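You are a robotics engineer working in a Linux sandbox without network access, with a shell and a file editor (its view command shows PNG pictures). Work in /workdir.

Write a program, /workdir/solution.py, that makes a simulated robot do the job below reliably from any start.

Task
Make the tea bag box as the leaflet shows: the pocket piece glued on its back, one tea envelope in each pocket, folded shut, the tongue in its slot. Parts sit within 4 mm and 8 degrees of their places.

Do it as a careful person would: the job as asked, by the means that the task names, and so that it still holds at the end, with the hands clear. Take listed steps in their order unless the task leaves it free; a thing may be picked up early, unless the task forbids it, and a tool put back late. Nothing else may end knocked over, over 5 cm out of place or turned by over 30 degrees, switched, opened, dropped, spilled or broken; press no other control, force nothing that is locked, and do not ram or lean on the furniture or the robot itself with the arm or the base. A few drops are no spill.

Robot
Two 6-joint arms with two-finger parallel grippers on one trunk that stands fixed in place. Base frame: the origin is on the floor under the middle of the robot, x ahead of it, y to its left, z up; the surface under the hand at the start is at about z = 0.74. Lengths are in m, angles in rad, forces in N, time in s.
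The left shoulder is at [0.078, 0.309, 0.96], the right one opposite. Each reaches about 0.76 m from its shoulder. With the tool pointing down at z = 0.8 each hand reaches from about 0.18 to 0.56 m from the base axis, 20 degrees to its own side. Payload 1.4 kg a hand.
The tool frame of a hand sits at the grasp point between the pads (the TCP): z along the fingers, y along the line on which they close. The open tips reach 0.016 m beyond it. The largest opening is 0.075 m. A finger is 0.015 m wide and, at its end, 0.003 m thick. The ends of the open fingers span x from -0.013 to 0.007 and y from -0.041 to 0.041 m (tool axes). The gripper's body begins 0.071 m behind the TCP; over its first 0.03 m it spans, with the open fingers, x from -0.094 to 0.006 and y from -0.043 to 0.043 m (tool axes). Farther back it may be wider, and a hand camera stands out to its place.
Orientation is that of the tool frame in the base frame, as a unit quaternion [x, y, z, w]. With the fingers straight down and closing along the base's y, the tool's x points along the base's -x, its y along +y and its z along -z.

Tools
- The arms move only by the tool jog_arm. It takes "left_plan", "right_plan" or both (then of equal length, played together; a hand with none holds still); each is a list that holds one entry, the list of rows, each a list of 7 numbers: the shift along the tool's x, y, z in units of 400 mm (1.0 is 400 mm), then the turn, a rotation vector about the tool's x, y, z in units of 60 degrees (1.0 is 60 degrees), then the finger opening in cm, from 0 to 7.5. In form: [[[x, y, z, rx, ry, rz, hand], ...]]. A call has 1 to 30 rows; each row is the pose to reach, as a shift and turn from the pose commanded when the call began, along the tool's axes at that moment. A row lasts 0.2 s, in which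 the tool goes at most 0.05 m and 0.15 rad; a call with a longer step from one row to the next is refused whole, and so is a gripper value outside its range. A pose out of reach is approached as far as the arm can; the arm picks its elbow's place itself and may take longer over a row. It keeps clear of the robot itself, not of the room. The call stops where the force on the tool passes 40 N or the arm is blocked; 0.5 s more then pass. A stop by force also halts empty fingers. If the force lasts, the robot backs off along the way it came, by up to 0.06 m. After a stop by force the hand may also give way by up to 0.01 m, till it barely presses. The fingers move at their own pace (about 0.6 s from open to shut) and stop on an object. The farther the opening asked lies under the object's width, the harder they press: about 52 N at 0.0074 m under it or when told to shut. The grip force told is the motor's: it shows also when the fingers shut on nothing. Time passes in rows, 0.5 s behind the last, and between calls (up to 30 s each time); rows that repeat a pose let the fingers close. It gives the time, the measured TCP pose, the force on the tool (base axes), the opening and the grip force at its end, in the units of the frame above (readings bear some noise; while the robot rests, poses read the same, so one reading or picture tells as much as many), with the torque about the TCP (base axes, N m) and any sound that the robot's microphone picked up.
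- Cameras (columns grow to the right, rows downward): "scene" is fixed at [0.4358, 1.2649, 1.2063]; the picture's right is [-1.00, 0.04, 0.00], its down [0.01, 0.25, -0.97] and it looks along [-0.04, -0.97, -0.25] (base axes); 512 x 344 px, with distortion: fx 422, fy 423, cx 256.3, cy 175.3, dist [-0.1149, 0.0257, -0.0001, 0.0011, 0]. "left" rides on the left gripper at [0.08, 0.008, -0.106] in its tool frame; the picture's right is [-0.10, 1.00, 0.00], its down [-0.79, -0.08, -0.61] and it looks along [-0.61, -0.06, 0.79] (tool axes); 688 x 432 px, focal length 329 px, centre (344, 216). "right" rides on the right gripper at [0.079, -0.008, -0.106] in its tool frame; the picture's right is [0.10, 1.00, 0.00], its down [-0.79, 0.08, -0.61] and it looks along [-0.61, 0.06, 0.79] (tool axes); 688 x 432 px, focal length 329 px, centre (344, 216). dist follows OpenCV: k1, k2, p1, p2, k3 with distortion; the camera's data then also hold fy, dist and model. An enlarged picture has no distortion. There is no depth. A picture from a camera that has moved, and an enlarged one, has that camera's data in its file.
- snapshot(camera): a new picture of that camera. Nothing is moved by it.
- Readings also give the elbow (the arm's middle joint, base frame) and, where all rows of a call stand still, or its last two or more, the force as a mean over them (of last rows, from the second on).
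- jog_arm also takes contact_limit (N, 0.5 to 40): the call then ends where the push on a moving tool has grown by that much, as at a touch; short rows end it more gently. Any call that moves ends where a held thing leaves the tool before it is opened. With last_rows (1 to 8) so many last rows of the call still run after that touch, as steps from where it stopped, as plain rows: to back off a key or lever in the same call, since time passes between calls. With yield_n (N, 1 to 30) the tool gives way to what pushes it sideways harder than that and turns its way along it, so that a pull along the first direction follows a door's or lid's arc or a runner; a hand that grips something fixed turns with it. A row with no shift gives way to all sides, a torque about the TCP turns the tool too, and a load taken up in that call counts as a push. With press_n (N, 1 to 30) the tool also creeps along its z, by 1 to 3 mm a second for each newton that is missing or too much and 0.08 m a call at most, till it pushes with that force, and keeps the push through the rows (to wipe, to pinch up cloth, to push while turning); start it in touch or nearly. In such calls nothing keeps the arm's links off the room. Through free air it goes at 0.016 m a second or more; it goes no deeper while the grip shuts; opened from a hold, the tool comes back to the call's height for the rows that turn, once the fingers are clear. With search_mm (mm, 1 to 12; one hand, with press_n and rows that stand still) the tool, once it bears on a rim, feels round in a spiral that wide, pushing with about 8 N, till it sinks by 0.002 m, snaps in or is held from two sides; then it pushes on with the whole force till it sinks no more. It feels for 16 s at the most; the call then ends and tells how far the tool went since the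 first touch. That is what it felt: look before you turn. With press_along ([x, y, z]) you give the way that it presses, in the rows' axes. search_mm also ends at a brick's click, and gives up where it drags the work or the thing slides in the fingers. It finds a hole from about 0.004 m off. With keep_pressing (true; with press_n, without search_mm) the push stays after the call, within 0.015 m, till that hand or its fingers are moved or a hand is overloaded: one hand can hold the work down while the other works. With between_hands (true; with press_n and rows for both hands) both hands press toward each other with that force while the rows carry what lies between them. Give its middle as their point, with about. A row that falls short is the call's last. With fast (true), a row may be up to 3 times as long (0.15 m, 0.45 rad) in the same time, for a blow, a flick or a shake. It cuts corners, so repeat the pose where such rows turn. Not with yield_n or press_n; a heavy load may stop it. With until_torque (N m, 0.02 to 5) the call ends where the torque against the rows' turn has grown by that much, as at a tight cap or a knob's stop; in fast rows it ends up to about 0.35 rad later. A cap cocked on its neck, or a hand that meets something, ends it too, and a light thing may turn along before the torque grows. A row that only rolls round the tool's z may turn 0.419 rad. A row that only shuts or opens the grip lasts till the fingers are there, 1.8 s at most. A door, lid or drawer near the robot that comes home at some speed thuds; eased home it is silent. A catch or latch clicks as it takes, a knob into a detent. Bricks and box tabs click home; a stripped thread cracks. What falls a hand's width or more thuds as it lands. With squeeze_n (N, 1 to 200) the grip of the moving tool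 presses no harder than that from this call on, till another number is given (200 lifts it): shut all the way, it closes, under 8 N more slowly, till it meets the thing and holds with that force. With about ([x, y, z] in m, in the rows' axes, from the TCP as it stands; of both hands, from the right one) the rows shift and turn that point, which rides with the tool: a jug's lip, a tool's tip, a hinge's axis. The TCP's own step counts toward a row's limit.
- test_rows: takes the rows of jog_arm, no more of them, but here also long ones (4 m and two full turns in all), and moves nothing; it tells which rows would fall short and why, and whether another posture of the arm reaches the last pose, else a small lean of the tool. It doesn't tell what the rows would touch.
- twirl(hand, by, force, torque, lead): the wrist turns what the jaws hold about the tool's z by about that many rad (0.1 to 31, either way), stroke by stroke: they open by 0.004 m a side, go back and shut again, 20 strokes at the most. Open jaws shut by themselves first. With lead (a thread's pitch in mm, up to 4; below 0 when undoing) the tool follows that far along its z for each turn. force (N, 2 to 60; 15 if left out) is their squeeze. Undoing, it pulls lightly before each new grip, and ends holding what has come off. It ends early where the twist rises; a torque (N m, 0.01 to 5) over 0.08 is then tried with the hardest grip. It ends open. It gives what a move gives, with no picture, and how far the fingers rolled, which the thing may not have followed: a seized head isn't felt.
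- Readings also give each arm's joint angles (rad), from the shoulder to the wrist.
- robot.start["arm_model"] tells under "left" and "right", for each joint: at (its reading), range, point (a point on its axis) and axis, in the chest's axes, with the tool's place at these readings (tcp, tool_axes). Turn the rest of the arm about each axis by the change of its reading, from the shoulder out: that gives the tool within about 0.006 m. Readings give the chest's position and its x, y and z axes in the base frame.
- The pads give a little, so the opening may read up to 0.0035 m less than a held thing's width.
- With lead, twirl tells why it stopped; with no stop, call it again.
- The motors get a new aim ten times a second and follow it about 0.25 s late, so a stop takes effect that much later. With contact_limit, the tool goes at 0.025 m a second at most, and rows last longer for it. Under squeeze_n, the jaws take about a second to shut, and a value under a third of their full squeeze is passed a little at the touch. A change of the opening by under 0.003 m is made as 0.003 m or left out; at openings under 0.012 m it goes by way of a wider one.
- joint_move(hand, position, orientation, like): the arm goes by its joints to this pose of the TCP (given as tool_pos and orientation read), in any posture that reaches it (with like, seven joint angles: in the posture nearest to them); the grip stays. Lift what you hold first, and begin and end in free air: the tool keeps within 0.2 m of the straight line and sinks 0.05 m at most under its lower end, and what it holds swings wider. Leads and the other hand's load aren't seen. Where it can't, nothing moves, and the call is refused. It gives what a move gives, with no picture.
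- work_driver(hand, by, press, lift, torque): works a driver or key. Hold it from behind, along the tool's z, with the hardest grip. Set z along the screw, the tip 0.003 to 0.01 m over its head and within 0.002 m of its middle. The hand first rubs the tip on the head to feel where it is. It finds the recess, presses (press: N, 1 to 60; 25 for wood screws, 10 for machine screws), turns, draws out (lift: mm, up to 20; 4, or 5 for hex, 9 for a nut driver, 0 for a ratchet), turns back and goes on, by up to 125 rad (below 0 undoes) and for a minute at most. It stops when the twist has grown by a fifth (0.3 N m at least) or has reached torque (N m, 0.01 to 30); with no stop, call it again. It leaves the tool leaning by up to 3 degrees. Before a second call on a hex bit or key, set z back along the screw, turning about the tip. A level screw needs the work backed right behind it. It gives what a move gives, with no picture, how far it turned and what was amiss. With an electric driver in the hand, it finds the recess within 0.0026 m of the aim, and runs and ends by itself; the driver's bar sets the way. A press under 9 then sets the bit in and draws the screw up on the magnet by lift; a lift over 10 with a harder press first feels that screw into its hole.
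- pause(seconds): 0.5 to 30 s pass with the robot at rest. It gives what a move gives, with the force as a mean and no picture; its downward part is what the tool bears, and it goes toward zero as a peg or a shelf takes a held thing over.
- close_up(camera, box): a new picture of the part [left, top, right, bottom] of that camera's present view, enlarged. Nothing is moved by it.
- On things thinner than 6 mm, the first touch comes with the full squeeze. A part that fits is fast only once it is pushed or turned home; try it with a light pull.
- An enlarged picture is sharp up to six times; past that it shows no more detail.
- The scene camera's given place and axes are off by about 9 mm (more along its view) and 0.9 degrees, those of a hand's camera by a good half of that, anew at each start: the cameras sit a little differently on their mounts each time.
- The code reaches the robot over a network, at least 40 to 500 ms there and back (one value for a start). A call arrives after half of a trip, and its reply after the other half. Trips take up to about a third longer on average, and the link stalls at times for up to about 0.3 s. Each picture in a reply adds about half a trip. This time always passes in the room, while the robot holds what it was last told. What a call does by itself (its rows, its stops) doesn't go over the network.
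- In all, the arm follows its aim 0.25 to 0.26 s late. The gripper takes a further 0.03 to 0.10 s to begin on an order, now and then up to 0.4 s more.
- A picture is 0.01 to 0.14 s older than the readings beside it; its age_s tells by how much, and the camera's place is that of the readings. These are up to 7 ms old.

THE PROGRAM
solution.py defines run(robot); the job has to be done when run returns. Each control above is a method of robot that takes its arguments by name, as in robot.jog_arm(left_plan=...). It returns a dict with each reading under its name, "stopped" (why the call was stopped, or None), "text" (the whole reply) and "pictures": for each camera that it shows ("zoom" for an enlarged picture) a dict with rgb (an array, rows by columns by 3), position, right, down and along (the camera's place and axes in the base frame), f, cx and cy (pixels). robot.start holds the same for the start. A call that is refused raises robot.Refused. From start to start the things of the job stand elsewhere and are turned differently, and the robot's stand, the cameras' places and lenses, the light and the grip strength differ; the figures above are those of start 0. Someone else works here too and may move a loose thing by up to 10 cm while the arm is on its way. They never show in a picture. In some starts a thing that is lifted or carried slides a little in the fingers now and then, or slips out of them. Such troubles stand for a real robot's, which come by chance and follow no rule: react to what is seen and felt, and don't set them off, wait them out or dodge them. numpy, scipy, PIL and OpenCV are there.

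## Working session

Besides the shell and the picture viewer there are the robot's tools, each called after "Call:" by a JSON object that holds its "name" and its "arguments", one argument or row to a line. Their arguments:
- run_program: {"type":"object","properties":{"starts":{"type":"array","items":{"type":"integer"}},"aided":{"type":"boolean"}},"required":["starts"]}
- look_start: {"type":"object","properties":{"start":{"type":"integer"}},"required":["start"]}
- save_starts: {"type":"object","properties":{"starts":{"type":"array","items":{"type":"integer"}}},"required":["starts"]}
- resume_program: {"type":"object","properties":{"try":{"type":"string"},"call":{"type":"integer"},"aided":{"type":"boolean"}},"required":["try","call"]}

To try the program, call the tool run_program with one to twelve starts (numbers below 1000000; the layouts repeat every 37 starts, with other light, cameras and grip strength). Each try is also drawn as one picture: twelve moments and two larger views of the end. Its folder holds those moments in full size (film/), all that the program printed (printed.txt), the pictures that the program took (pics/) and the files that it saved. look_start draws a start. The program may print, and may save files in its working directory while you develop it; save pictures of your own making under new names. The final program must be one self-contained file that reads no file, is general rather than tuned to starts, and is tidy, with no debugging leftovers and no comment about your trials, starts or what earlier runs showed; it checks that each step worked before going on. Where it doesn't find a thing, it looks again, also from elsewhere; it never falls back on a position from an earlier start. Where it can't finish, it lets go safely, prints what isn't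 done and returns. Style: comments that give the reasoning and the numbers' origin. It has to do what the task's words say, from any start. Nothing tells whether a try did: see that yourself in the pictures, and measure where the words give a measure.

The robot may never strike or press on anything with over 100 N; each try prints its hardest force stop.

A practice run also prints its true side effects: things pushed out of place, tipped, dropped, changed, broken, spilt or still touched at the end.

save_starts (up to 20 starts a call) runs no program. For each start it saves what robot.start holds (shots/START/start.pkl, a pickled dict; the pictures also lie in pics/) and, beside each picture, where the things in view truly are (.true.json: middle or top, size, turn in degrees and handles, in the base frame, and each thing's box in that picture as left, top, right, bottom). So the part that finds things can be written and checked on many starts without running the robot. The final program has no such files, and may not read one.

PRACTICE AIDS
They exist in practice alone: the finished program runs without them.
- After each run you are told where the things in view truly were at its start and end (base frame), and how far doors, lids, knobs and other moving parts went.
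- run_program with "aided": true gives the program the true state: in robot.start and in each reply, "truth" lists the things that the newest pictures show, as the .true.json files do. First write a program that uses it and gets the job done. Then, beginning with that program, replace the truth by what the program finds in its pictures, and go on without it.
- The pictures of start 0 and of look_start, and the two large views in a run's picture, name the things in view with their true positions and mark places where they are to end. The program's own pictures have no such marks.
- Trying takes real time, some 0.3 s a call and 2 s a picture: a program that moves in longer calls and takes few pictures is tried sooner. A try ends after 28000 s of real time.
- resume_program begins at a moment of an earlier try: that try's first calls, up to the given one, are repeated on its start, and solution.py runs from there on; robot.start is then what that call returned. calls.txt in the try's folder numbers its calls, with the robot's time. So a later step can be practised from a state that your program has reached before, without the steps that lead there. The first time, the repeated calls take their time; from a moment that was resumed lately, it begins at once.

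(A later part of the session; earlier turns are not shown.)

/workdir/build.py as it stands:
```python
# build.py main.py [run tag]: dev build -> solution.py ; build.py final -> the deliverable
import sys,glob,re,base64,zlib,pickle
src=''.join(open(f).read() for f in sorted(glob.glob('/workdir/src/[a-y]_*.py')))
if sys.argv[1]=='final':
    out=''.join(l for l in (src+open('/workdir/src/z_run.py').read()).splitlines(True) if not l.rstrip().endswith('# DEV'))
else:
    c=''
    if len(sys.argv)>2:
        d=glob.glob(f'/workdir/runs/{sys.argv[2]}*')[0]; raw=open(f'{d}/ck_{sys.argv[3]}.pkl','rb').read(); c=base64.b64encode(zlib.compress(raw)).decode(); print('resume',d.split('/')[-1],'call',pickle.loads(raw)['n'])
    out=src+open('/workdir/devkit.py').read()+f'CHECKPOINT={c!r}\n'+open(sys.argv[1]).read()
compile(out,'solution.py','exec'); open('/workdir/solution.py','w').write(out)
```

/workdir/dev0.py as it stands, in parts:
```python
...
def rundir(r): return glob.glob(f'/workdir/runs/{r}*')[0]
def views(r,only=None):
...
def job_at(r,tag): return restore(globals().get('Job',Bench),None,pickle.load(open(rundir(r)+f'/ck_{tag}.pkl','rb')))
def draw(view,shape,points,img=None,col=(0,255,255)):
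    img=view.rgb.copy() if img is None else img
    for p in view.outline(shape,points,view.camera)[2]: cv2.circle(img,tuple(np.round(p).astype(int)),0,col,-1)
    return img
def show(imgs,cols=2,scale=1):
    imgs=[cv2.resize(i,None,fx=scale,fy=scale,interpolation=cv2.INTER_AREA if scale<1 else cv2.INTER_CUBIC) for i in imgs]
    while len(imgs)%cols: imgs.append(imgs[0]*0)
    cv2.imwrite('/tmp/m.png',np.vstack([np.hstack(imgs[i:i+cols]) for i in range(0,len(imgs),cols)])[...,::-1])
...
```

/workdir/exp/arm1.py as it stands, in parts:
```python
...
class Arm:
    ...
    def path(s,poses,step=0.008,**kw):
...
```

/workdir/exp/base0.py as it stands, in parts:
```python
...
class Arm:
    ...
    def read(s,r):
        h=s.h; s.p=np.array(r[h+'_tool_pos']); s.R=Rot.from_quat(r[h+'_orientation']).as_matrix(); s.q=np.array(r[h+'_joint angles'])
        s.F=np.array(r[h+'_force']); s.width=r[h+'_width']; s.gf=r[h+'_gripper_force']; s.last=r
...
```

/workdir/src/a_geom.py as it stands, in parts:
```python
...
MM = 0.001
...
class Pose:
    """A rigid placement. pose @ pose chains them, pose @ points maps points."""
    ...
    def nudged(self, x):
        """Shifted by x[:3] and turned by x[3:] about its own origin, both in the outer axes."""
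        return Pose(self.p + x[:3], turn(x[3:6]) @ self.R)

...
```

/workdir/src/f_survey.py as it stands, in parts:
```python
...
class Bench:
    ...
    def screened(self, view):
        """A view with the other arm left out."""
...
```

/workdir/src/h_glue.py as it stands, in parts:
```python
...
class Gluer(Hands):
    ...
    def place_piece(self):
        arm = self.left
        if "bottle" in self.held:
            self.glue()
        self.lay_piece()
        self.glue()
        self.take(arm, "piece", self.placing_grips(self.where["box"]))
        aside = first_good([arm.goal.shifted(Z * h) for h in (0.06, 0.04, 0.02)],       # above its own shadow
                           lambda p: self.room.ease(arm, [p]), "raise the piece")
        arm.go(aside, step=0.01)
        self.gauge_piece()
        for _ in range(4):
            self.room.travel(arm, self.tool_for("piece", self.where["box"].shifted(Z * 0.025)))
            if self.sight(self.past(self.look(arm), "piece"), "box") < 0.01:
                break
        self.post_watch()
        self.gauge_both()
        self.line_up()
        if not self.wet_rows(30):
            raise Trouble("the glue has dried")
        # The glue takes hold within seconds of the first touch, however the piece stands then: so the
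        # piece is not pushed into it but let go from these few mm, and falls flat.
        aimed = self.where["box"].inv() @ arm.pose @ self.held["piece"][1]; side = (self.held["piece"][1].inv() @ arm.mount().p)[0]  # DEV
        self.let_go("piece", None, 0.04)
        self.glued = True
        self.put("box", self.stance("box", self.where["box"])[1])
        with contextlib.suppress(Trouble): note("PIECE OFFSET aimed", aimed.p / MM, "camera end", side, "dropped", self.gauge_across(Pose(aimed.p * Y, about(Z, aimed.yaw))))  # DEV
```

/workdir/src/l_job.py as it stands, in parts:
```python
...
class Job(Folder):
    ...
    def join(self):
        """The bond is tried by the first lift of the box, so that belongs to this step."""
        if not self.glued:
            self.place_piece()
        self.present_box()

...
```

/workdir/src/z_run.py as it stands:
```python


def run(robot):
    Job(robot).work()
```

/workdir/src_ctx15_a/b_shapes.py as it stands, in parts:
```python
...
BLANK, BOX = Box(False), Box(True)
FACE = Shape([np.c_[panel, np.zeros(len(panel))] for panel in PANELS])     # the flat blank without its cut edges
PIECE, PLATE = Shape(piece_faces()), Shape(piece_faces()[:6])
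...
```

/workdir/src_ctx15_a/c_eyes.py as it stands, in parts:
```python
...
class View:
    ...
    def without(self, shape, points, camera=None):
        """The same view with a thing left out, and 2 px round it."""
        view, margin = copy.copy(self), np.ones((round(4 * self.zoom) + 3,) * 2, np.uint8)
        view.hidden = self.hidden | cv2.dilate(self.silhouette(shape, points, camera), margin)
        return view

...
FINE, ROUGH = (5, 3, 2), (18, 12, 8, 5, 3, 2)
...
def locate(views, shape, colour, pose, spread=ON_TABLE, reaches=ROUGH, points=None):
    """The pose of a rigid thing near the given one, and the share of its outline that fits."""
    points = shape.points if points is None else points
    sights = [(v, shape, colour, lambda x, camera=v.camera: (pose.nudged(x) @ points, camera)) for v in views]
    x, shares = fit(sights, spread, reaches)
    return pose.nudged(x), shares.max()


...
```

```bash
cd /workdir && cat dev0.py; cat src/c_eyes.py | sed -n 1,200p; grep -h ' across ' runs/09[5-7]*/out.txt | awk '{print $5}' | tr -d '[]' | sort -n | uniq -c | tr '\n' ' '
```

```text
# offline helpers
import pickle,json,glob,sys,os
OFFLINE=1
for f in sorted(glob.glob('/workdir/src/[a-y]_*.py')): exec(compile(open(f).read(),f,'exec'),globals())
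_cwd=os.getcwd(); os.chdir('/tmp'); exec(open('/workdir/devkit.py').read()); os.chdir(_cwd)
def note(*a): print(*[(' '.join(str(x).split()) if isinstance(x,np.ndarray) else round(float(x),4) if isinstance(x,(float,np.floating)) else x) for x in a])
class Fake:
    def __init__(s,st): s.start=st
def truth(s):
    T={}
    for f in glob.glob(f'/workdir/shots/{s}/pics/*.true.json'):
        d=json.load(open(f)); d=d['things'] if isinstance(d,dict) else d
        for t in d: T[t['name']+str(np.round(t['centre'][0],2)) if 'envelope' in t['name'] else t['name']]=t
    return T
def pic(f):
    c=json.load(open(f[:-4]+'.json')); c['rgb']=cv2.imread(f)[...,::-1].copy(); return c
def rundir(r): return glob.glob(f'/workdir/runs/{r}*')[0]
def views(r,only=None):
    "call number -> View, with the arm as it was then"
    d=rundir(r); lg=pickle.load(open(d+'/log.pkl','rb')); out={}
    files=sorted((f for f in glob.glob(d+'/pics/*.png') if f.endswith(('left.png','right.png','zoom.png')) and '/000_' not in f),key=lambda f:int(os.path.basename(f).split('_')[0]))
    poss=np.array([json.load(open(f[:-4]+'.json'))['position'] for f in files]); k=0; last=None
    for v in lg['views']:
        d=np.linalg.norm(poss-v['pos'],axis=1); d[:k]+=1e-6; k=int(np.argmin(d)); f=files[k]; k+=1
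        def make(v=v,f=f,whole=None):
            a=Arm.__new__(Arm); a.chain=Chain(lg['model'],v['hand']); vars(a).update(dec(v["arm"])); w=View(a,pic(f),whole); w.truth=v['truth']; w.file=f; return w
        if not v.get('zoom'): last=make
        if only and v['n'] not in only: continue
        out[v['n']]=make(whole=last() if v.get('zoom') else None)
    return out
def job_at(r,tag): return restore(globals().get('Job',Bench),None,pickle.load(open(rundir(r)+f'/ck_{tag}.pkl','rb')))
def draw(view,shape,points,img=None,col=(0,255,255)):
    img=view.rgb.copy() if img is None else img
    for p in view.outline(shape,points,view.camera)[2]: cv2.circle(img,tuple(np.round(p).astype(int)),0,col,-1)
    return img
def show(imgs,cols=2,scale=1):
    imgs=[cv2.resize(i,None,fx=scale,fy=scale,interpolation=cv2.INTER_AREA if scale<1 else cv2.INTER_CUBIC) for i in imgs]
    while len(imgs)%cols: imgs.append(imgs[0]*0)
    cv2.imwrite('/tmp/m.png',np.vstack([np.hstack(imgs[i:i+cols]) for i in range(0,len(imgs),cols)])[...,::-1])
def fake(s):
    "a job whose things are where they truly are at start s"
    st=pickle.load(open(f'/workdir/shots/{s}/start.pkl','rb')); T=truth(s); job=Job(Fake(st))
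    def P(t,z,R=np.eye(3),d=0): return Pose((*t['centre'][:2],z),about(Z,t['yaw']+d)@R)
    job.put('box',P(T['tea bag box'],.7415,d=-90))
    g=T['glue board']; G=P(g,.74,d=90); r=T['sachet board']; K=P(r,.74,d=90)
    job.put('piece',G@Pose(vec(-57.6+18,0,52.5),about(Z,180)@UPRIGHT)); job.put('bottle',Pose(G@vec(85,0,20)))
    for n,u in(('green',90),('purple',0),('yellow',-90)): job.put(n,K@Pose(vec(u,0,42),about(Z,180)@UPRIGHT))
    job.note_boards(); job.edge=(G.p[0]+K.p[0])/2-.205; return job


# ------------------------------------------------------------------------------------------------
# Seeing. Each thing is told from the table by a ratio of colours, which shadows and exposure leave
# alone, and is located by fitting its model's outline to the edges of that ratio.
# ------------------------------------------------------------------------------------------------
# A colour is log(R/G), log(B/G) and -log(G), less the table's. In the first two, card lies near
# (0.14, 0.23) and up to (0.6, 0.1) in its own shade, the envelopes near (-0.6, -0.1), (0, -0.6) and
# (0.1, 0.7), and white near (-0.3, 0.3). For each tint: weights that give 1 about halfway from the
# table, and bounds on the first two.
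TINTS = {"card": ((3.7, 3.7, 0), (-0.03, -1), (2, 0.45)), "green": ((-3, 0, 0), (-2, -0.45), (0, 0.15)),
         "yellow": ((0, -3.3, 0), (-0.3, -2), (0.2, 0)), "purple": ((0, 2.4, 0), (-0.08, 0.47), (0.45, 2)),
         "white": ((-2.7, 2.7, 0), (-2, 0.1), (-0.1, 1)), "pale": ((-1.2, 5.5, 0), (-2, 0.1), (0, 1)),
         "dark": ((0, 0, 1.1), (-2, -2), (2, 2))}
TINTS["face"] = TINTS["card"]       # but its edges are sought where it darkens: the card's cut edges are nearly black


class View:
    """A hand camera's picture with the joint readings and the finger opening that go with it. An enlarged
    picture takes the table's colour from the whole one."""

    def __init__(self, arm, picture, whole=None):
        self.arm, self.q, self.opening = arm, arm.q, arm.width
        self.rgb = np.asarray(picture["rgb"])
        # Pixel centres are whole numbers here; the camera's data count from the picture's corner.
        self.f, self.centre = picture["f"], np.array([picture["cx"], picture["cy"]]) - 0.5
        self.hidden, self.zoom = np.zeros(self.rgb.shape[:2], np.uint8), self.f / whole.f if whole else 1
        for part in (finger_points(1, self.opening), finger_points(-1, self.opening), HAND_BODY):
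            self.hide(part, arm.mount(), 2)
        smooth = cv2.GaussianBlur(self.rgb.astype(np.float32), (0, 0), 0.7) + 8
        logs = np.log(np.dstack([smooth[..., ::2], np.ones_like(self.hidden)]) / smooth[..., 1:2])
        # The table is what lies near (0.28, -0.34).
        wood = logs[(np.abs(logs[..., :2] - (0.32, -0.36)) < (0.12, 0.15)).all(2) & (self.hidden == 0)]
        self.wood = whole.wood if whole else np.median(wood, 0) if len(wood) > 5000 else np.float32((0.28, -0.34, -4.8))
        self.colours = logs - self.wood
        # The same differences without the logarithm: where two colours blur, these mix evenly.
        self.linear = (np.exp(self.colours) - 1) * smooth[..., 1:2]
        self.colours *= 1 + np.clip(smooth[..., 1:2] - 125, 0, 60) / 100        # bright parts are paler

    @property
    def camera(self):
        return self.arm.camera(self.q)

    def hide(self, points, camera=None, margin=0):
        """Leave out what lies behind the convex body with these corners, and a margin (px) round it."""
        camera = camera or self.camera
        points = points[(camera.inv() @ points)[:, 2] > 0.005]
        if len(points) > 2:
            corners = np.clip(self.pixels(points, camera), -20000, 20000).astype(np.int32)
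            cv2.fillConvexPoly(self.hidden, cv2.convexHull(corners), 1)
            cv2.polylines(self.hidden, [cv2.convexHull(corners)], True, 1, round(2 * margin * self.zoom) + 1)

    def pixels(self, points, camera=None):
        d = (camera or self.camera).inv() @ points
        return self.centre + self.f * d[..., :2] / np.maximum(d[..., 2:], 0.002)

    def rays(self, pixels):
        d = (np.asarray(pixels, float) - self.centre) / self.f
        return np.concatenate([d, np.ones_like(d[..., :1])], -1) @ self.camera.R.T

    def on_level(self, pixels, z):
        """Where the lines of sight through these pixels meet a height."""
        rays, eye = self.rays(pixels), self.camera.p
        return eye + rays * (z - eye[2]) / np.minimum(rays[..., 2:], -0.02)

    def tint(self, colour):
        return self.colours @ np.float32(TINTS[colour][0])

    def mask(self, colour):
        _, low, high = TINTS[colour]
        within = ((self.colours[..., :2] > low) & (self.colours[..., :2] < high)).all(2)
        within &= (self.rgb.max(2) > 25) | (colour == "dark")
        return ((self.tint(colour) > 1) & within & (self.hidden == 0)).astype(np.uint8)

    def shown(self, points, camera=None):
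        """The share of these points that the picture shows, or would show from another place."""
        return np.mean(sample(self.hidden, self.pixels(points, camera), 1) == 0)

    def silhouette(self, shape, points, camera=None, scale=1.0):
        corners = (np.clip(self.pixels(points, camera), -20000, 20000) + 0.5) * scale - 0.5
        corners = np.round(corners * 16).astype(np.int32)
        image = np.zeros([round(n * scale) for n in self.hidden.shape], np.uint8)
        for face in shape.faces:
            cv2.fillConvexPoly(image, corners[face], 1, cv2.LINE_8, 4)
        return image

    def without(self, shape, points, camera=None):
        """The same view with a thing left out, and 2 px round it."""
        view, margin = copy.copy(self), np.ones((round(4 * self.zoom) + 3,) * 2, np.uint8)
        view.hidden = self.hidden | cv2.dilate(self.silhouette(shape, points, camera), margin)
        return view

    def outline(self, shape, points, camera):
        """Samples of the model's outline, every 3 px: the edges' ends, the share of the way between
        them, the pixels and the outward normals."""
        ends = shape.edges[np.all((camera.inv() @ points)[shape.edges, 2] > 0.02, axis=1)]
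        a, b = self.pixels(points, camera)[ends].transpose(1, 0, 2)
        length = np.linalg.norm(b - a, axis=1)
        counts = np.clip(np.round(length / 3), 0, 300).astype(int)
        which = np.repeat(np.arange(len(ends)), counts)
        share = (np.arange(len(which)) - np.repeat(np.cumsum(counts) - counts, counts) + 0.5) / counts[which]
        ends, normals = ends[which], (b - a)[which, ::-1] * (1, -1) / length[which, None]
        pixels = self.pixels(along(points, ends, share), camera)
        keep = sample(self.hidden, pixels, 1) == 0
        ends, share, pixels, normals = ends[keep], share[keep], pixels[keep], normals[keep]
        # Drawn three times as large, the silhouette tells to half a pixel which edges bound it.
        drawn = self.silhouette(shape, points, camera, 3.0)
        left, right = (sample(drawn, (pixels + s * normals + 0.5) * 3 - 0.5, 1) for s in (0.5, -0.5))
        keep = np.nonzero(left != right)[0]
        keep = keep[np.unique(np.round(pixels[keep] / 2.5), axis=0, return_index=True)[1]]
        return ends[keep], share[keep], pixels[keep], normals[keep] * np.where(left[keep] > 0, -1, 1)[:, None]

    def edges(self, colour, pixels, normals, reach):
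        """How far along each normal the colour falls off most steeply; nan where it doesn't."""
        steps = np.arange(-reach - 4, reach + 4.1, 0.5)
        line, rows = pixels[:, None] + steps[:, None] * normals[:, None], np.arange(len(pixels))
        linear = self.linear @ np.float32(TINTS[colour][0]) * np.exp(self.wood[2])
        fall, even = (-2 * gaussian_filter1d(map_coordinates(image, [line[..., 1], line[..., 0]], order=1, mode="nearest"),
                                             1.6, axis=1, order=1)
                      for image in (linear if colour == "face" else np.minimum(self.tint(colour), 2.2), linear))
        fall[cv2.dilate(sample(self.hidden, line, 1), np.ones((1, 7), np.uint8)) > 0] = 0
        best = 8 + np.argmax((fall * (1 - 0.5 * (steps / (reach + 3)) ** 2))[:, 8:-8], axis=1)
        found = (fall[rows, best] > 0.15) & (fall[rows, best - 1] > 0) & (fall[rows, best + 1] > 0)
        # In the ratios a dark thing seems a pixel smaller all round; the linear colours put that right.
        best += np.argmax(even[rows[:, None], best[:, None] + np.arange(-3, 4)], axis=1) - 3
        a, b, c = (even[rows, best + k] for k in (-1, 0, 1))
        return np.where(found, steps[best] + np.clip(0.25 * (a - c) / np.minimum(a - 2 * b + c, -1e-9), -0.5, 0.5), np.nan)


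def fingertips(views):
    """The pixels of the two fingers' apexes (left one first) in pictures taken with one opening. They
    are the topmost points of what is dark in nearly all of them, within 22 px of their given place."""
    red = np.percentile([view.rgb[..., 0] for view in views], 70, axis=0).astype(np.float32)
    red, tips = cv2.GaussianBlur(cv2.resize(red, None, fx=4, fy=4, interpolation=cv2.INTER_CUBIC), (0, 0), 2), []
    for side in (-1, 1):
        guess = views[0].pixels(apex(side, views[0].opening), views[0].arm.given_mount)
        x0, y0 = np.round(4 * (guess - (34, 40))).astype(int)
        patch = red[y0:y0 + 4 * 86, x0:x0 + 4 * 68]
        dark, light = np.percentile(patch, 2), np.median(patch[:40])
        _, labels, stats, _ = cv2.connectedComponentsWithStats((patch < (dark + light) / 2).astype(np.uint8))
        rooted = [k for k in np.unique(labels[-1]) if k]
        if light < 1.5 * dark or not rooted:
            raise Trouble("the fingertips are not to be made out")
        rows, columns = np.nonzero(labels == max(rooted, key=lambda k: stats[k, cv2.CC_STAT_AREA]))
        top, middle = rows.min(), columns[rows < rows.min() + 6].mean()
        tips.append((np.array([x0 + middle, y0 + top - 0.5]) + 0.5) / 4 - 0.5)
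    return np.array(tips)


def apex(side, opening):
    return APEX * (1, side, 1) + Y * side * opening / 2


def along(points, ends, share):
    return points[ends[:, 0]] * (1 - share[:, None]) + points[ends[:, 1]] * share[:, None]


def sample(image, pixels, outside):
    """The image at the nearest pixels."""
    x, y = np.round(pixels).astype(int).T
    inside = (x >= 0) & (y >= 0) & (x < image.shape[1]) & (y < image.shape[0])
    values = np.where(inside, image[np.clip(y, 0, image.shape[0] - 1), np.clip(x, 0, image.shape[1] - 1)], outside)
    return np.ascontiguousarray(values.T.astype(image.dtype))


def fit(sights, spread, reaches, extra=None, x=None):
    """Fit parameters x (zero at first, with these standard deviations) to outlines in pictures.
    sights lists (view, shape, colour, place), where place(x) gives the shape's points and the
    camera. Edges are sought within each reach (px) in turn. extra(x) may add more residuals.
    Returns x and, for each sight, the share of its outline that has an edge within 1.5 px."""
    spread = np.asarray(spread, float)
    x = np.zeros(len(spread)) if x is None else x
    for reach in reaches:
        matches, totals = [], []
        for view, shape, colour, place in sights:
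            ends, share, pixels, normals = view.outline(shape, *place(x))
            offset = view.edges(colour, pixels, normals, reach) if len(ends) else np.zeros(0)
            ok = np.isfinite(offset)
            matches.append((ends[ok], share[ok], pixels[ok] + normals[ok] * offset[ok, None], normals[ok]))
            totals.append(len(ends))

        def misses(x):
            result = []
            for (view, _, _, place), (ends, share, found, normals) in zip(sights, matches):
                points, camera = place(x)
                result.append(np.sum((view.pixels(along(points, ends, share), camera) - found) * normals, 1))
            return result

        def residuals(x):
            return np.concatenate(misses(x) + [x / spread] + ([extra(x)] if extra else []))

        count, r = sum(len(m[0]) for m in matches), residuals(x)
        slopes = np.array([(residuals(x + step) - r) * 100 for step in np.diag(spread / 100)]).T
        # Least squares on the linear model, reweighted so that stray edges lose their say.
        change, weights = np.zeros(len(x)), np.ones(len(r))
        for scale in np.geomspace(reach, max(0.5, reach / 8), 6):
            weights[:count] = 1 / np.sqrt(1 + ((r + slopes @ change)[:count] / scale) ** 2) / max(1, reach / 4)
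            change = np.linalg.lstsq(slopes * weights[:, None], -r * weights, rcond=None)[0]
        x = x + change * spread
    return x, np.array([np.sum(np.abs(m) < 1.5) / max(total, 25) for m, total in zip(misses(x), totals)])
      1 0.39       1 0.62       1 0.7       1 0.74       1 0.75       1 0.79       1 0.8       1 0.81       2 0.82       2 0.83       4 0.84       2 0.85       2 0.86       2 0.87      11 0.88       8 0.89       6 0.9       5 0.91      10 0.92       7 0.93       4 0.94       8 0.95       4 0.96       3 0.97       3 0.98       2 0.99       9 1. 
```

```bash
cd /workdir && sed -n 200,300p src/c_eyes.py; sed -n 1,122p src/b_shapes.py | grep -n -A14 'def pocket\|^PIECE\|^PLATE\|^FACE' | head -60
cat > t93.py <<'E'
exec(open('/workdir/dev0.py').read())
V=views('097_start15',[342,352,359]); W=views('097_start14',[346,357,364])
print([v.file for v in V.values()])
show([v.rgb for v in (V[342],W[346],V[352],W[357],V[359],W[364])],2)
E
python3 t93.py
```

```text
    return x, np.array([np.sum(np.abs(m) < 1.5) / max(total, 25) for m, total in zip(misses(x), totals)])


FINE, ROUGH = (5, 3, 2), (18, 12, 8, 5, 3, 2)
# What is left open for a thing on the table: the arm's own error in height and tilt is small.
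ON_TABLE = (0.02, 0.02, 0.0008, 0.005, 0.005, 0.3)
UNMOVED = (0.002, 0.002, 0.0015, 0.005, 0.005, 0.03)
ROUGHLY_ON_TABLE = (0.03, 0.03, 0.004, 0.02, 0.02, 0.3)


def locate(views, shape, colour, pose, spread=ON_TABLE, reaches=ROUGH, points=None):
    """The pose of a rigid thing near the given one, and the share of its outline that fits."""
    points = shape.points if points is None else points
    sights = [(v, shape, colour, lambda x, camera=v.camera: (pose.nudged(x) @ points, camera)) for v in views]
    x, shares = fit(sights, spread, reaches)
    return pose.nudged(x), shares.max()


def locate_box(views, pose, angles, spread, slack, reaches=ROUGH):
    """The same for the box, with the angles of its creases, which may be off by about slack (degrees).
    The share is that of the last view."""
    sights = [(v, BOX, "card", lambda x, camera=v.camera: (pose.nudged(x) @ BOX.folded(angles + x[6:]), camera)) for v in views]
    x, shares = fit(sights, np.r_[spread, slack * np.ones(5)], reaches)
    return pose.nudged(x), angles + x[6:], shares[-1]


def locate_held(view, marks, held):
    """The same for a thing in the view's own hand, in the tool's frame; marks lists (shape, its points,
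    colour). Between the pads it can slide along x and z and turn about y: such changes are tried."""
    camera, best = view.arm.mount(), (0.0, held)
    for dx, dz, dr in [(0, 0, 0), (0, 0.012, 0), (0.012, 0, 0), (-0.012, 0, 0), (0, 0, 0.3), (0, 0, -0.3), (0, 0, 0.6), (0, 0, -0.6)]:
        start = Pose(TIP + (dx, 0, dz), turn(Y * dr)) @ Pose(-TIP) @ held
        sights = [(view, shape, colour, lambda x, points=points: (Pose().nudged(x) @ start @ points, camera))
                  for shape, points, colour in marks]
        x, shares = fit(sights, (0.005, 0.001, 0.005, 0.01, 0.1, 0.01), ROUGH)
        pose, score = Pose().nudged(x) @ start, shares.mean()
        if marks[0][0] is ENVELOPE:         # its label's edge can pass for its own: its colour must not run on
            drawn = cv2.dilate(view.silhouette(ENVELOPE, pose @ ENVELOPE.points, camera), np.ones((5, 5), np.uint8)) > 0
            labels = cv2.connectedComponents(view.mask(marks[0][2]))[1]
            blob = np.isin(labels, labels[drawn]) & (labels > 0)
            score -= 2 * np.sum(blob & ~drawn) / max(blob.sum(), 1)
        best = max(best, (score - 0.05 * (best[0] > 0), pose), key=lambda entry: entry[0])
        if best[0] > 0.75:
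            break
    return best[1], best[0]


def unmoved(before, view, region):
    """Whether the fine shading inside a region matches best at the same height in both pictures."""
    logs = [np.log(v.rgb[..., 0].astype(np.float32) + 8) for v in (before, view)]
    a, b = (np.tanh(10 * (cv2.GaussianBlur(g, (0, 0), 1) - cv2.GaussianBlur(g, (0, 0), 3))) for g in logs)
    region = cv2.erode(region & (1 - view.hidden), np.ones((7, 7), np.uint8)) > 0
    match = [np.corrcoef(a[region], np.roll(b, k, 0)[region])[0, 1] for k in range(-8, 9)]
    note("  unmoved", np.argmax(match) - 8, max(match))  # DEV
    return abs(np.argmax(match) - 8) <= 1 and max(match) > 0.5


def search(view, shape, points, mask, stances, turns, allowed):
    """Candidates [(overlap, pose)], best first, for a thing that may be at any allowed place, in one
    of the stances (poses at the right height) and turned in any way. Each blob of the mask is
    compared with the model's silhouette, in a picture of a quarter the size."""
    camera, scale = view.camera, 0.25
    mask, hidden = (cv2.resize(m.astype(np.float32), None, fx=scale, fy=scale, interpolation=cv2.INTER_AREA) > 0.3
                    for m in (mask, view.hidden))
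    count, labels = cv2.connectedComponents(cv2.morphologyEx(mask.astype(np.uint8), cv2.MORPH_CLOSE, np.ones((3, 3), np.uint8)))
    middle, found = (points.min(0) + points.max(0)) / 2, []

    def centre_of(region, z):
        rows, columns = np.nonzero(region)
        return view.on_level((np.array([columns.mean(), rows.mean()]) + 0.5) / scale - 0.5, z)

    for k in range(1, count):
        blob = np.zeros(mask.shape, np.uint8)       # filled, since labels and glue make holes in it
        cv2.fillConvexPoly(blob, cv2.convexHull(cv2.findNonZero((labels == k).astype(np.uint8))), 1)
        blob = (blob > 0) & ~hidden
        for stance in stances if blob.sum() > 15 else []:
            z = (stance @ middle)[2]
            target = centre_of(blob, z)
            for angle in turns if allowed(target) else []:
                pose = Pose(R=about(Z, angle)) @ stance
                pose = pose.shifted(target - pose @ middle)
                for last in [False] * 4 + [True]:
                    drawn = (view.silhouette(shape, pose @ points, camera, scale) > 0) & ~hidden
                    if not drawn.any():
                        break
                    if last:
                        found.append((np.sum(drawn & (mask | blob)) / np.sum(drawn | blob), pose))
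                    else:
                        pose = pose.shifted(target - centre_of(drawn, z))
    return sorted(found, key=lambda entry: -entry[0])
92:FACE = Shape([np.c_[panel, np.zeros(len(panel))] for panel in PANELS])     # the flat blank without its cut edges
93:PIECE, PLATE = Shape(piece_faces()), Shape(piece_faces()[:6])
94-# An envelope is 68 x 56 x 5 with rounded edges: two slabs stand for the rounding.
95-ENVELOPE = Shape(prism(oblong(-34, 34, 28), -1, 1) + prism(oblong(-33, 33, 27), -2.5, 2.5))
96-RACKED = Shape(prism(oblong(-34, 16, 28), -1, 1) + prism(oblong(-33, 16, 27), -2.5, 2.5))   # above the rack's bars
97-# The shut front's marks, from the slot's middle: the slot and the white oval that is printed beyond it.
98-SLIT = Shape([np.c_[oblong(-2, 2, 15.5), np.zeros(4)]])
99-OVAL = Shape([[(36.6 + 21.2 * np.cos(a), 24.2 * np.sin(a), 0) for a in np.radians(range(0, 360, 10))]])
100-# The flap's white print, from the middle of the tongue's crease.
101-PRINT = Shape([[(-27, -37, 0), (-7, -37, 0), (-3, -33, 0), (-3, 33, 0), (-7, 37, 0), (-27, 37, 0)]])
102-BOARD = Shape(prism(oblong(-150, 150, 60), 0, 8))
103-# The bottle's frame is at its nozzle; the holder hides all under 30 mm.
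104-HOLSTERED = Shape(round_faces([(15, 32), (15, 102), (13, 106), (9, 108)]))
105-BOTTLE = Shape(round_faces([(13, 30.5), (14.9, 32.5), (14.9, 102), (13, 106), (9, 108)]))
106-NOZZLE = Shape(round_faces([(0.8, 0), (3, 21.8), (8, 21.9), (8, 25)]))
107-BAND = Shape(round_faces([(14.9, 83.1), (14.9, 94)])[9:17])         # the green band's side toward -x
['/workdir/runs/097_start15/pics/381_zoom.png', '/workdir/runs/097_start15/pics/391_zoom.png', '/workdir/runs/097_start15/pics/398_zoom.png']
```

View /tmp/m.png

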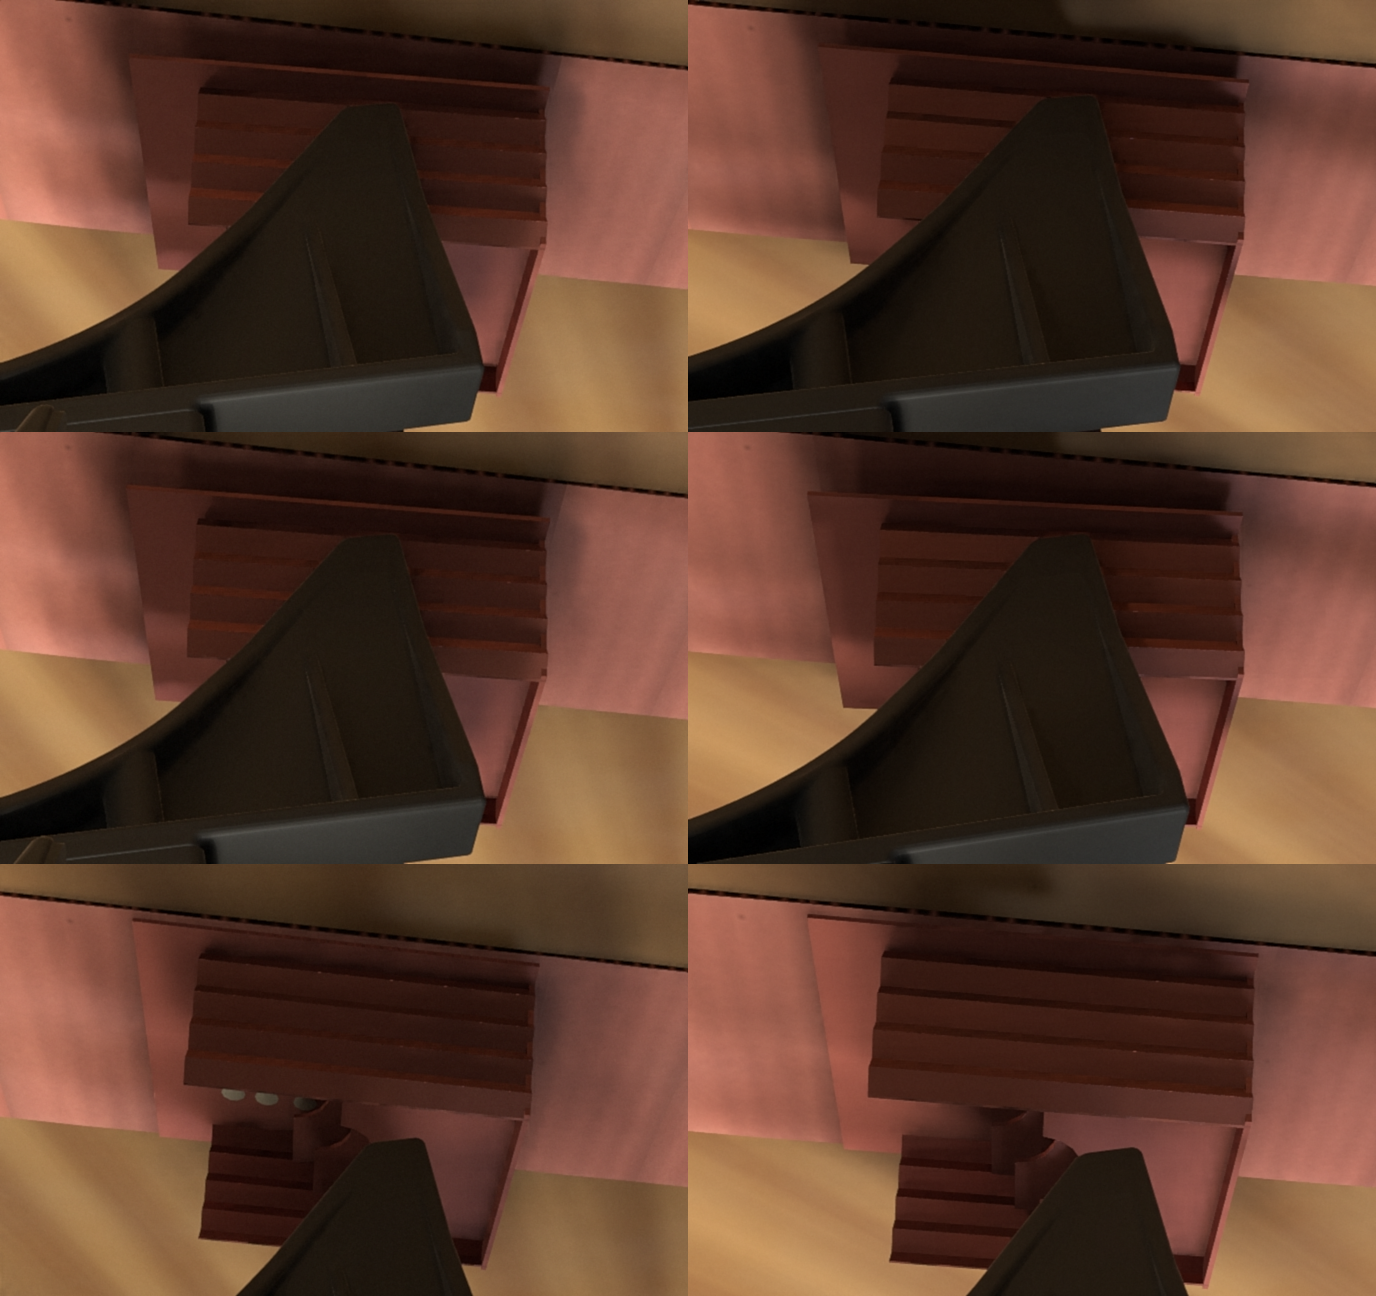

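```bash
cd /workdir && cat > t93.py <<'E'
exec(open('/workdir/dev0.py').read())
import re
def cases(run):
    out=[]
    for l in open(rundir(run)+'/out.txt'):
        m=re.match(r'#(\d+) t\d+ +across ([\d.]+) \[([\d. ]+)\] \[([-\d. ]+)\] \[([-\d. ]+)\] ([-\d.e]+) cam',l)
        if m: out.append((int(m[1]),float(m[3]),np.array(m[4].split(),float),np.array(m[5].split(),float),float(m[6])))
    return out
def prep(run,n,p,j):
    V=views(run,range(n-3,n+1)); view,e0,e1,close=[j.screened(V[k]) if 0 else V[k] for k in range(n-3,n+1)]
    box=j.where['box']; piece=Pose(p*MM)
    box=locate([view.without(PIECE,box@piece@PIECE.points)],FACE,'face',box,[.005]*3+[.02]*3)[0]
    pts=box@piece@PIECE.points
    box,flat=locate([v.without(PIECE,pts) for v in (view,close,e0,e1)],FACE,'face',box,[.003]*3+[.02]*3,ROUGH[2:])
    return box,piece,view,close
if __name__=='__main__':
  imgs=[]
  for run,ns in (('097_start15',(342,352)),('097_start14',(346,357))):
    j=job_at(run,'s3')
    for n,sh,p,x,a in cases(run):
        if n in ns:
            box,piece,view,close=prep(run,n,p,j)
            pl=piece.nudged(np.array((x[0]*MM,0,x[1]*MM,0,np.radians(a),0)))
            v=close.without(BLANK,box@BLANK.points)
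            img=close.rgb.copy(); img=np.clip(img*1.6,0,255).astype(np.uint8)
            draw(close,PIECE,box@pl@PIECE.points,img,(0,0,255)); draw(v,PIECE,box@pl@PIECE.points,img)
            imgs.append(img[200:,60:620]); print(run,n,sh,p,x,a)
  show(imgs,2,1.5)
E
python3 t93.py
```

```text
097_start15 342 0.95 [0.35 0.42 7.6 ] [ 0.18 -0.11] -0.1116
097_start15 352 0.62 [-0.25 -0.84  6.98] [0.01 0.  ] -0.0338
097_start14 346 0.91 [-0.44  1.8   6.63] [ 1.93 -1.92] -2.0426
097_start14 357 0.7 [ 0.52 -0.87  7.84] [-0.49 -0.11] -0.0309
```

View /tmp/m.png

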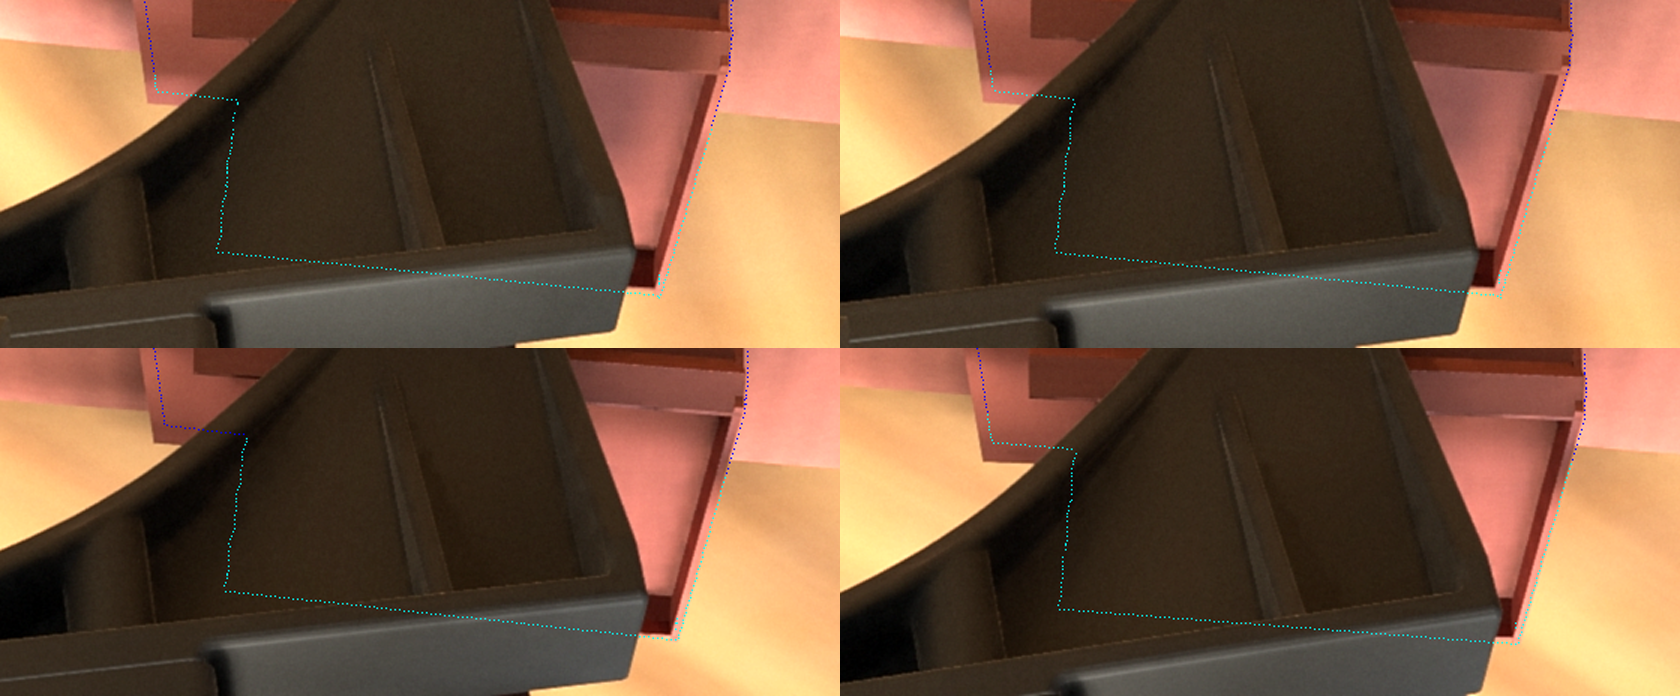

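```bash
cd /workdir && cat > t94.py <<'E'
exec(open('/workdir/t93.py').read().split("if __name__")[0])
runs=[os.path.basename(d) for d in sorted(glob.glob('/workdir/runs/09[5-7]*')) if 'PIECE OFF' in open(d+'/out.txt').read()]
imgs=[]
for run in runs:
    C=cases(run); n=C[-2][0]; v=views(run,[n])[n]; im=np.clip(v.rgb*1.4,0,255).astype(np.uint8); cv2.putText(im,run,(5,30),0,1,(255,255,0),2); imgs.append(im)
    print(run,' | '.join('%.2f %.1f %.1f %.1f'%(sh,*x,a) for n,sh,p,x,a in C))
show(imgs,4,.6)
E
python3 t94.py
```

```text
095_start3 0.74 2.1 2.0 -1.7 | 0.97 -0.8 -1.1 1.0 | 0.93 -0.2 -0.1 0.3 | 0.92 -0.4 0.0 -0.1
095_start5 0.89 3.0 3.2 -1.3 | 0.89 0.1 -0.2 -0.2 | 0.92 -0.2 0.0 0.1 | 0.87 -0.2 -0.0 -0.1 | 0.90 0.7 -0.6 -0.5
095_start6 0.88 1.8 0.9 -0.5 | 0.88 -0.2 0.0 0.4 | 0.84 0.1 -0.1 -0.1 | 0.81 0.0 -0.0 -0.0 | 0.98 0.3 0.1 -0.0
095_start8 0.99 -1.3 0.7 0.8 | 1.00 0.0 0.1 -0.3 | 1.00 0.1 0.1 -0.0 | 1.00 0.4 0.4 -0.5
096_start0 1.00 -1.2 0.8 1.4 | 1.00 0.1 0.1 -0.1 | 1.00 -0.1 -0.1 0.1 | 1.00 0.0 -0.0 -0.0 | 1.00 0.4 0.3 -0.0Traceback (most recent call last):
  File "/workdir/t94.py", line 5, in <module>
    C=cases(run); n=C[-2][0]; v=views(run,[n])[n]; im=np.clip(v.rgb*1.4,0,255).astype(np.uint8); cv2.putText(im,run,(5,30),0,1,(255,255,0),2); imgs.append(im)
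                    ~^^^^
IndexError: list index out of range
```

```bash
cd /workdir && grep -h ' across ' runs/096_start1/out.txt | head -3 | cut -c1-150; sed -i 's/across (\[\\d.\]+) \\\[/across ([\\d.]+) \\[/; s/(\[-\\d.e\]+) cam/([-\\d.e]+) cam/' t93.py; grep -c ' across ' runs/09[5-7]*/out.txt | tr '\n' ' '
```

```text
#302 t507   across 1.0 [0.94] [ 1.01 -0.33 26.91] [1.59 2.12] -0.0746 cam [ 9.85 281.77 221.17]
#319 t534   across 1.0 [0.93] [-0.87 1.9 6.65] [ 1.09 -0.77] -0.92 cam [ 9.88 281.64 220.96]
#329 t546   across 0.9971 [0.92] [0.13 0.59 7.68] [ 0.13 -0.47] -0.8051 cam [ 9.94 281.59 220.88]
runs/095_start3/out.txt:4 runs/095_start5/out.txt:5 runs/095_start6/out.txt:5 runs/095_start8/out.txt:4 runs/096_start0/out.txt:5 runs/096_start1/out.txt:4 runs/096_start10/out.txt:4 runs/096_start11/out.txt:0 runs/096_start12/out.txt:7 runs/096_start13/out.txt:4 runs/096_start16/out.txt:0 runs/096_start2/out.txt:4 runs/096_start6/out.txt:4 runs/096_start9/out.txt:0 runs/097_start11/out.txt:4 runs/097_start14/out.txt:4 runs/097_start15/out.txt:6 runs/097_start16/out.txt:10 runs/097_start17/out.txt:16 runs/097_start18/out.txt:0 runs/097_start19/out.txt:5 runs/097_start9/out.txt:7 
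```

```bash
cd /workdir && sed -i "s#def rundir(r): return glob.glob(f'/workdir/runs/{r}\*')\[0\]#def rundir(r): return sorted(glob.glob(f'/workdir/runs/{r}*'),key=len)[0]#" dev0.py && sed -i "s#d=glob.glob(f'/workdir/runs/{sys.argv\[2\]}\*')\[0\]#d=sorted(glob.glob(f'/workdir/runs/{sys.argv[2]}*'),key=len)[0]#" build.py && python3 t94.py
```

```text
095_start3 0.74 2.1 2.0 -1.7 | 0.97 -0.8 -1.1 1.0 | 0.93 -0.2 -0.1 0.3 | 0.92 -0.4 0.0 -0.1
095_start5 0.89 3.0 3.2 -1.3 | 0.89 0.1 -0.2 -0.2 | 0.92 -0.2 0.0 0.1 | 0.87 -0.2 -0.0 -0.1 | 0.90 0.7 -0.6 -0.5
095_start6 0.88 1.8 0.9 -0.5 | 0.88 -0.2 0.0 0.4 | 0.84 0.1 -0.1 -0.1 | 0.81 0.0 -0.0 -0.0 | 0.98 0.3 0.1 -0.0
095_start8 0.99 -1.3 0.7 0.8 | 1.00 0.0 0.1 -0.3 | 1.00 0.1 0.1 -0.0 | 1.00 0.4 0.4 -0.5
096_start0 1.00 -1.2 0.8 1.4 | 1.00 0.1 0.1 -0.1 | 1.00 -0.1 -0.1 0.1 | 1.00 0.0 -0.0 -0.0 | 1.00 0.4 0.3 -0.0
096_start1 0.94 1.6 2.1 -0.1 | 0.93 1.1 -0.8 -0.9 | 0.92 0.1 -0.5 -0.8 | 0.85 -0.6 0.7 -0.1
096_start10 0.97 -0.8 0.6 1.3 | 0.99 -0.4 0.2 -0.6 | 1.00 -0.0 0.0 -0.0 | 0.98 -0.2 0.1 -0.2
096_start12 0.92 1.3 1.1 -1.9 | 0.84 -0.5 -0.8 1.2 | 0.85 0.2 0.2 -0.4 | 0.83 -0.2 -0.2 0.3 | 0.87 -0.0 -0.1 0.0 | 0.89 -0.2 0.2 0.1 | 0.96 -0.0 -0.0 -0.1
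096_start13 0.92 -1.0 1.3 0.2 | 0.93 -0.2 0.0 0.1 | 0.89 -0.1 -0.1 0.0 | 0.86 -0.3 0.2 0.1
096_start2 0.95 -0.8 -2.6 -1.1 | 0.88 0.1 0.2 0.2 | 0.91 0.1 -0.2 -0.3 | 0.95 0.4 -0.1 -0.1
096_start6 0.89 1.9 0.6 -0.4 | 0.80 -0.3 0.1 0.1 | 0.84 0.2 -0.1 -0.0 | 0.96 1.0 -0.1 0.0
097_start11 0.75 1.5 1.8 -1.6 | 0.82 -0.2 -0.5 0.6 | 0.82 -0.1 -0.2 0.1 | 0.89 0.0 0.2 -0.1
097_start14 0.93 1.4 2.0 -0.3 | 0.91 1.9 -1.9 -2.0 | 0.70 -0.5 -0.1 -0.0 | 0.95 -2.1 -0.3 0.8
097_start15 0.94 1.2 1.8 -1.2 | 0.91 1.1 -1.8 -1.6 | 0.95 0.0 0.0 -0.0 | 0.95 0.2 -0.1 -0.1 | 0.62 0.0 0.0 -0.0 | 0.98 -1.5 -0.3 0.3
097_start16 0.92 -1.5 0.5 1.0 | 0.92 0.2 0.2 -0.3 | 0.88 0.1 -0.0 0.2 | 0.88 0.0 -0.0 -0.0 | 0.84 -0.2 0.1 -0.1 | 0.86 -0.0 -0.1 0.2 | 0.83 0.2 0.0 -0.0 | 0.89 -0.1 -0.1 0.1 | 0.88 0.0 0.2 -0.2 | 0.91 0.2 0.3 0.3
097_start17 0.93 -1.4 1.9 0.5 | 0.39 0.5 5.0 -3.0 | 0.79 -1.7 2.1 -0.5 | 0.92 -0.3 -0.1 0.5 | 0.97 0.2 0.0 -0.2 | 0.93 -0.0 -0.0 -0.0 | 0.89 0.1 0.2 -0.1 | 0.95 -0.3 -0.2 0.4 | 0.95 0.2 -0.0 -0.2 | 0.95 -0.0 0.0 -0.1 | 0.94 0.1 0.2 0.2 | 0.88 -1.2 2.1 -0.4 | 0.88 -0.5 -0.1 1.3 | 0.90 0.1 0.3 0.1 | 0.96 0.1 -0.2 -0.2 | 0.91 0.1 0.0 0.1
097_start19 0.92 -0.9 1.8 -1.0 | 0.88 -0.3 -0.1 0.1 | 0.92 -0.1 0.0 0.1 | 0.88 0.2 0.0 -0.2 | 0.90 -0.0 -0.3 0.6
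097_start9 0.90 1.0 0.8 -0.3 | 0.93 0.5 -0.1 0.1 | 0.88 -0.1 0.0 -0.1 | 0.94 0.2 0.0 0.0 | 0.90 -0.1 0.0 -0.0 | 0.90 0.2 0.0 0.1 | 0.96 0.4 0.2 0.1
```

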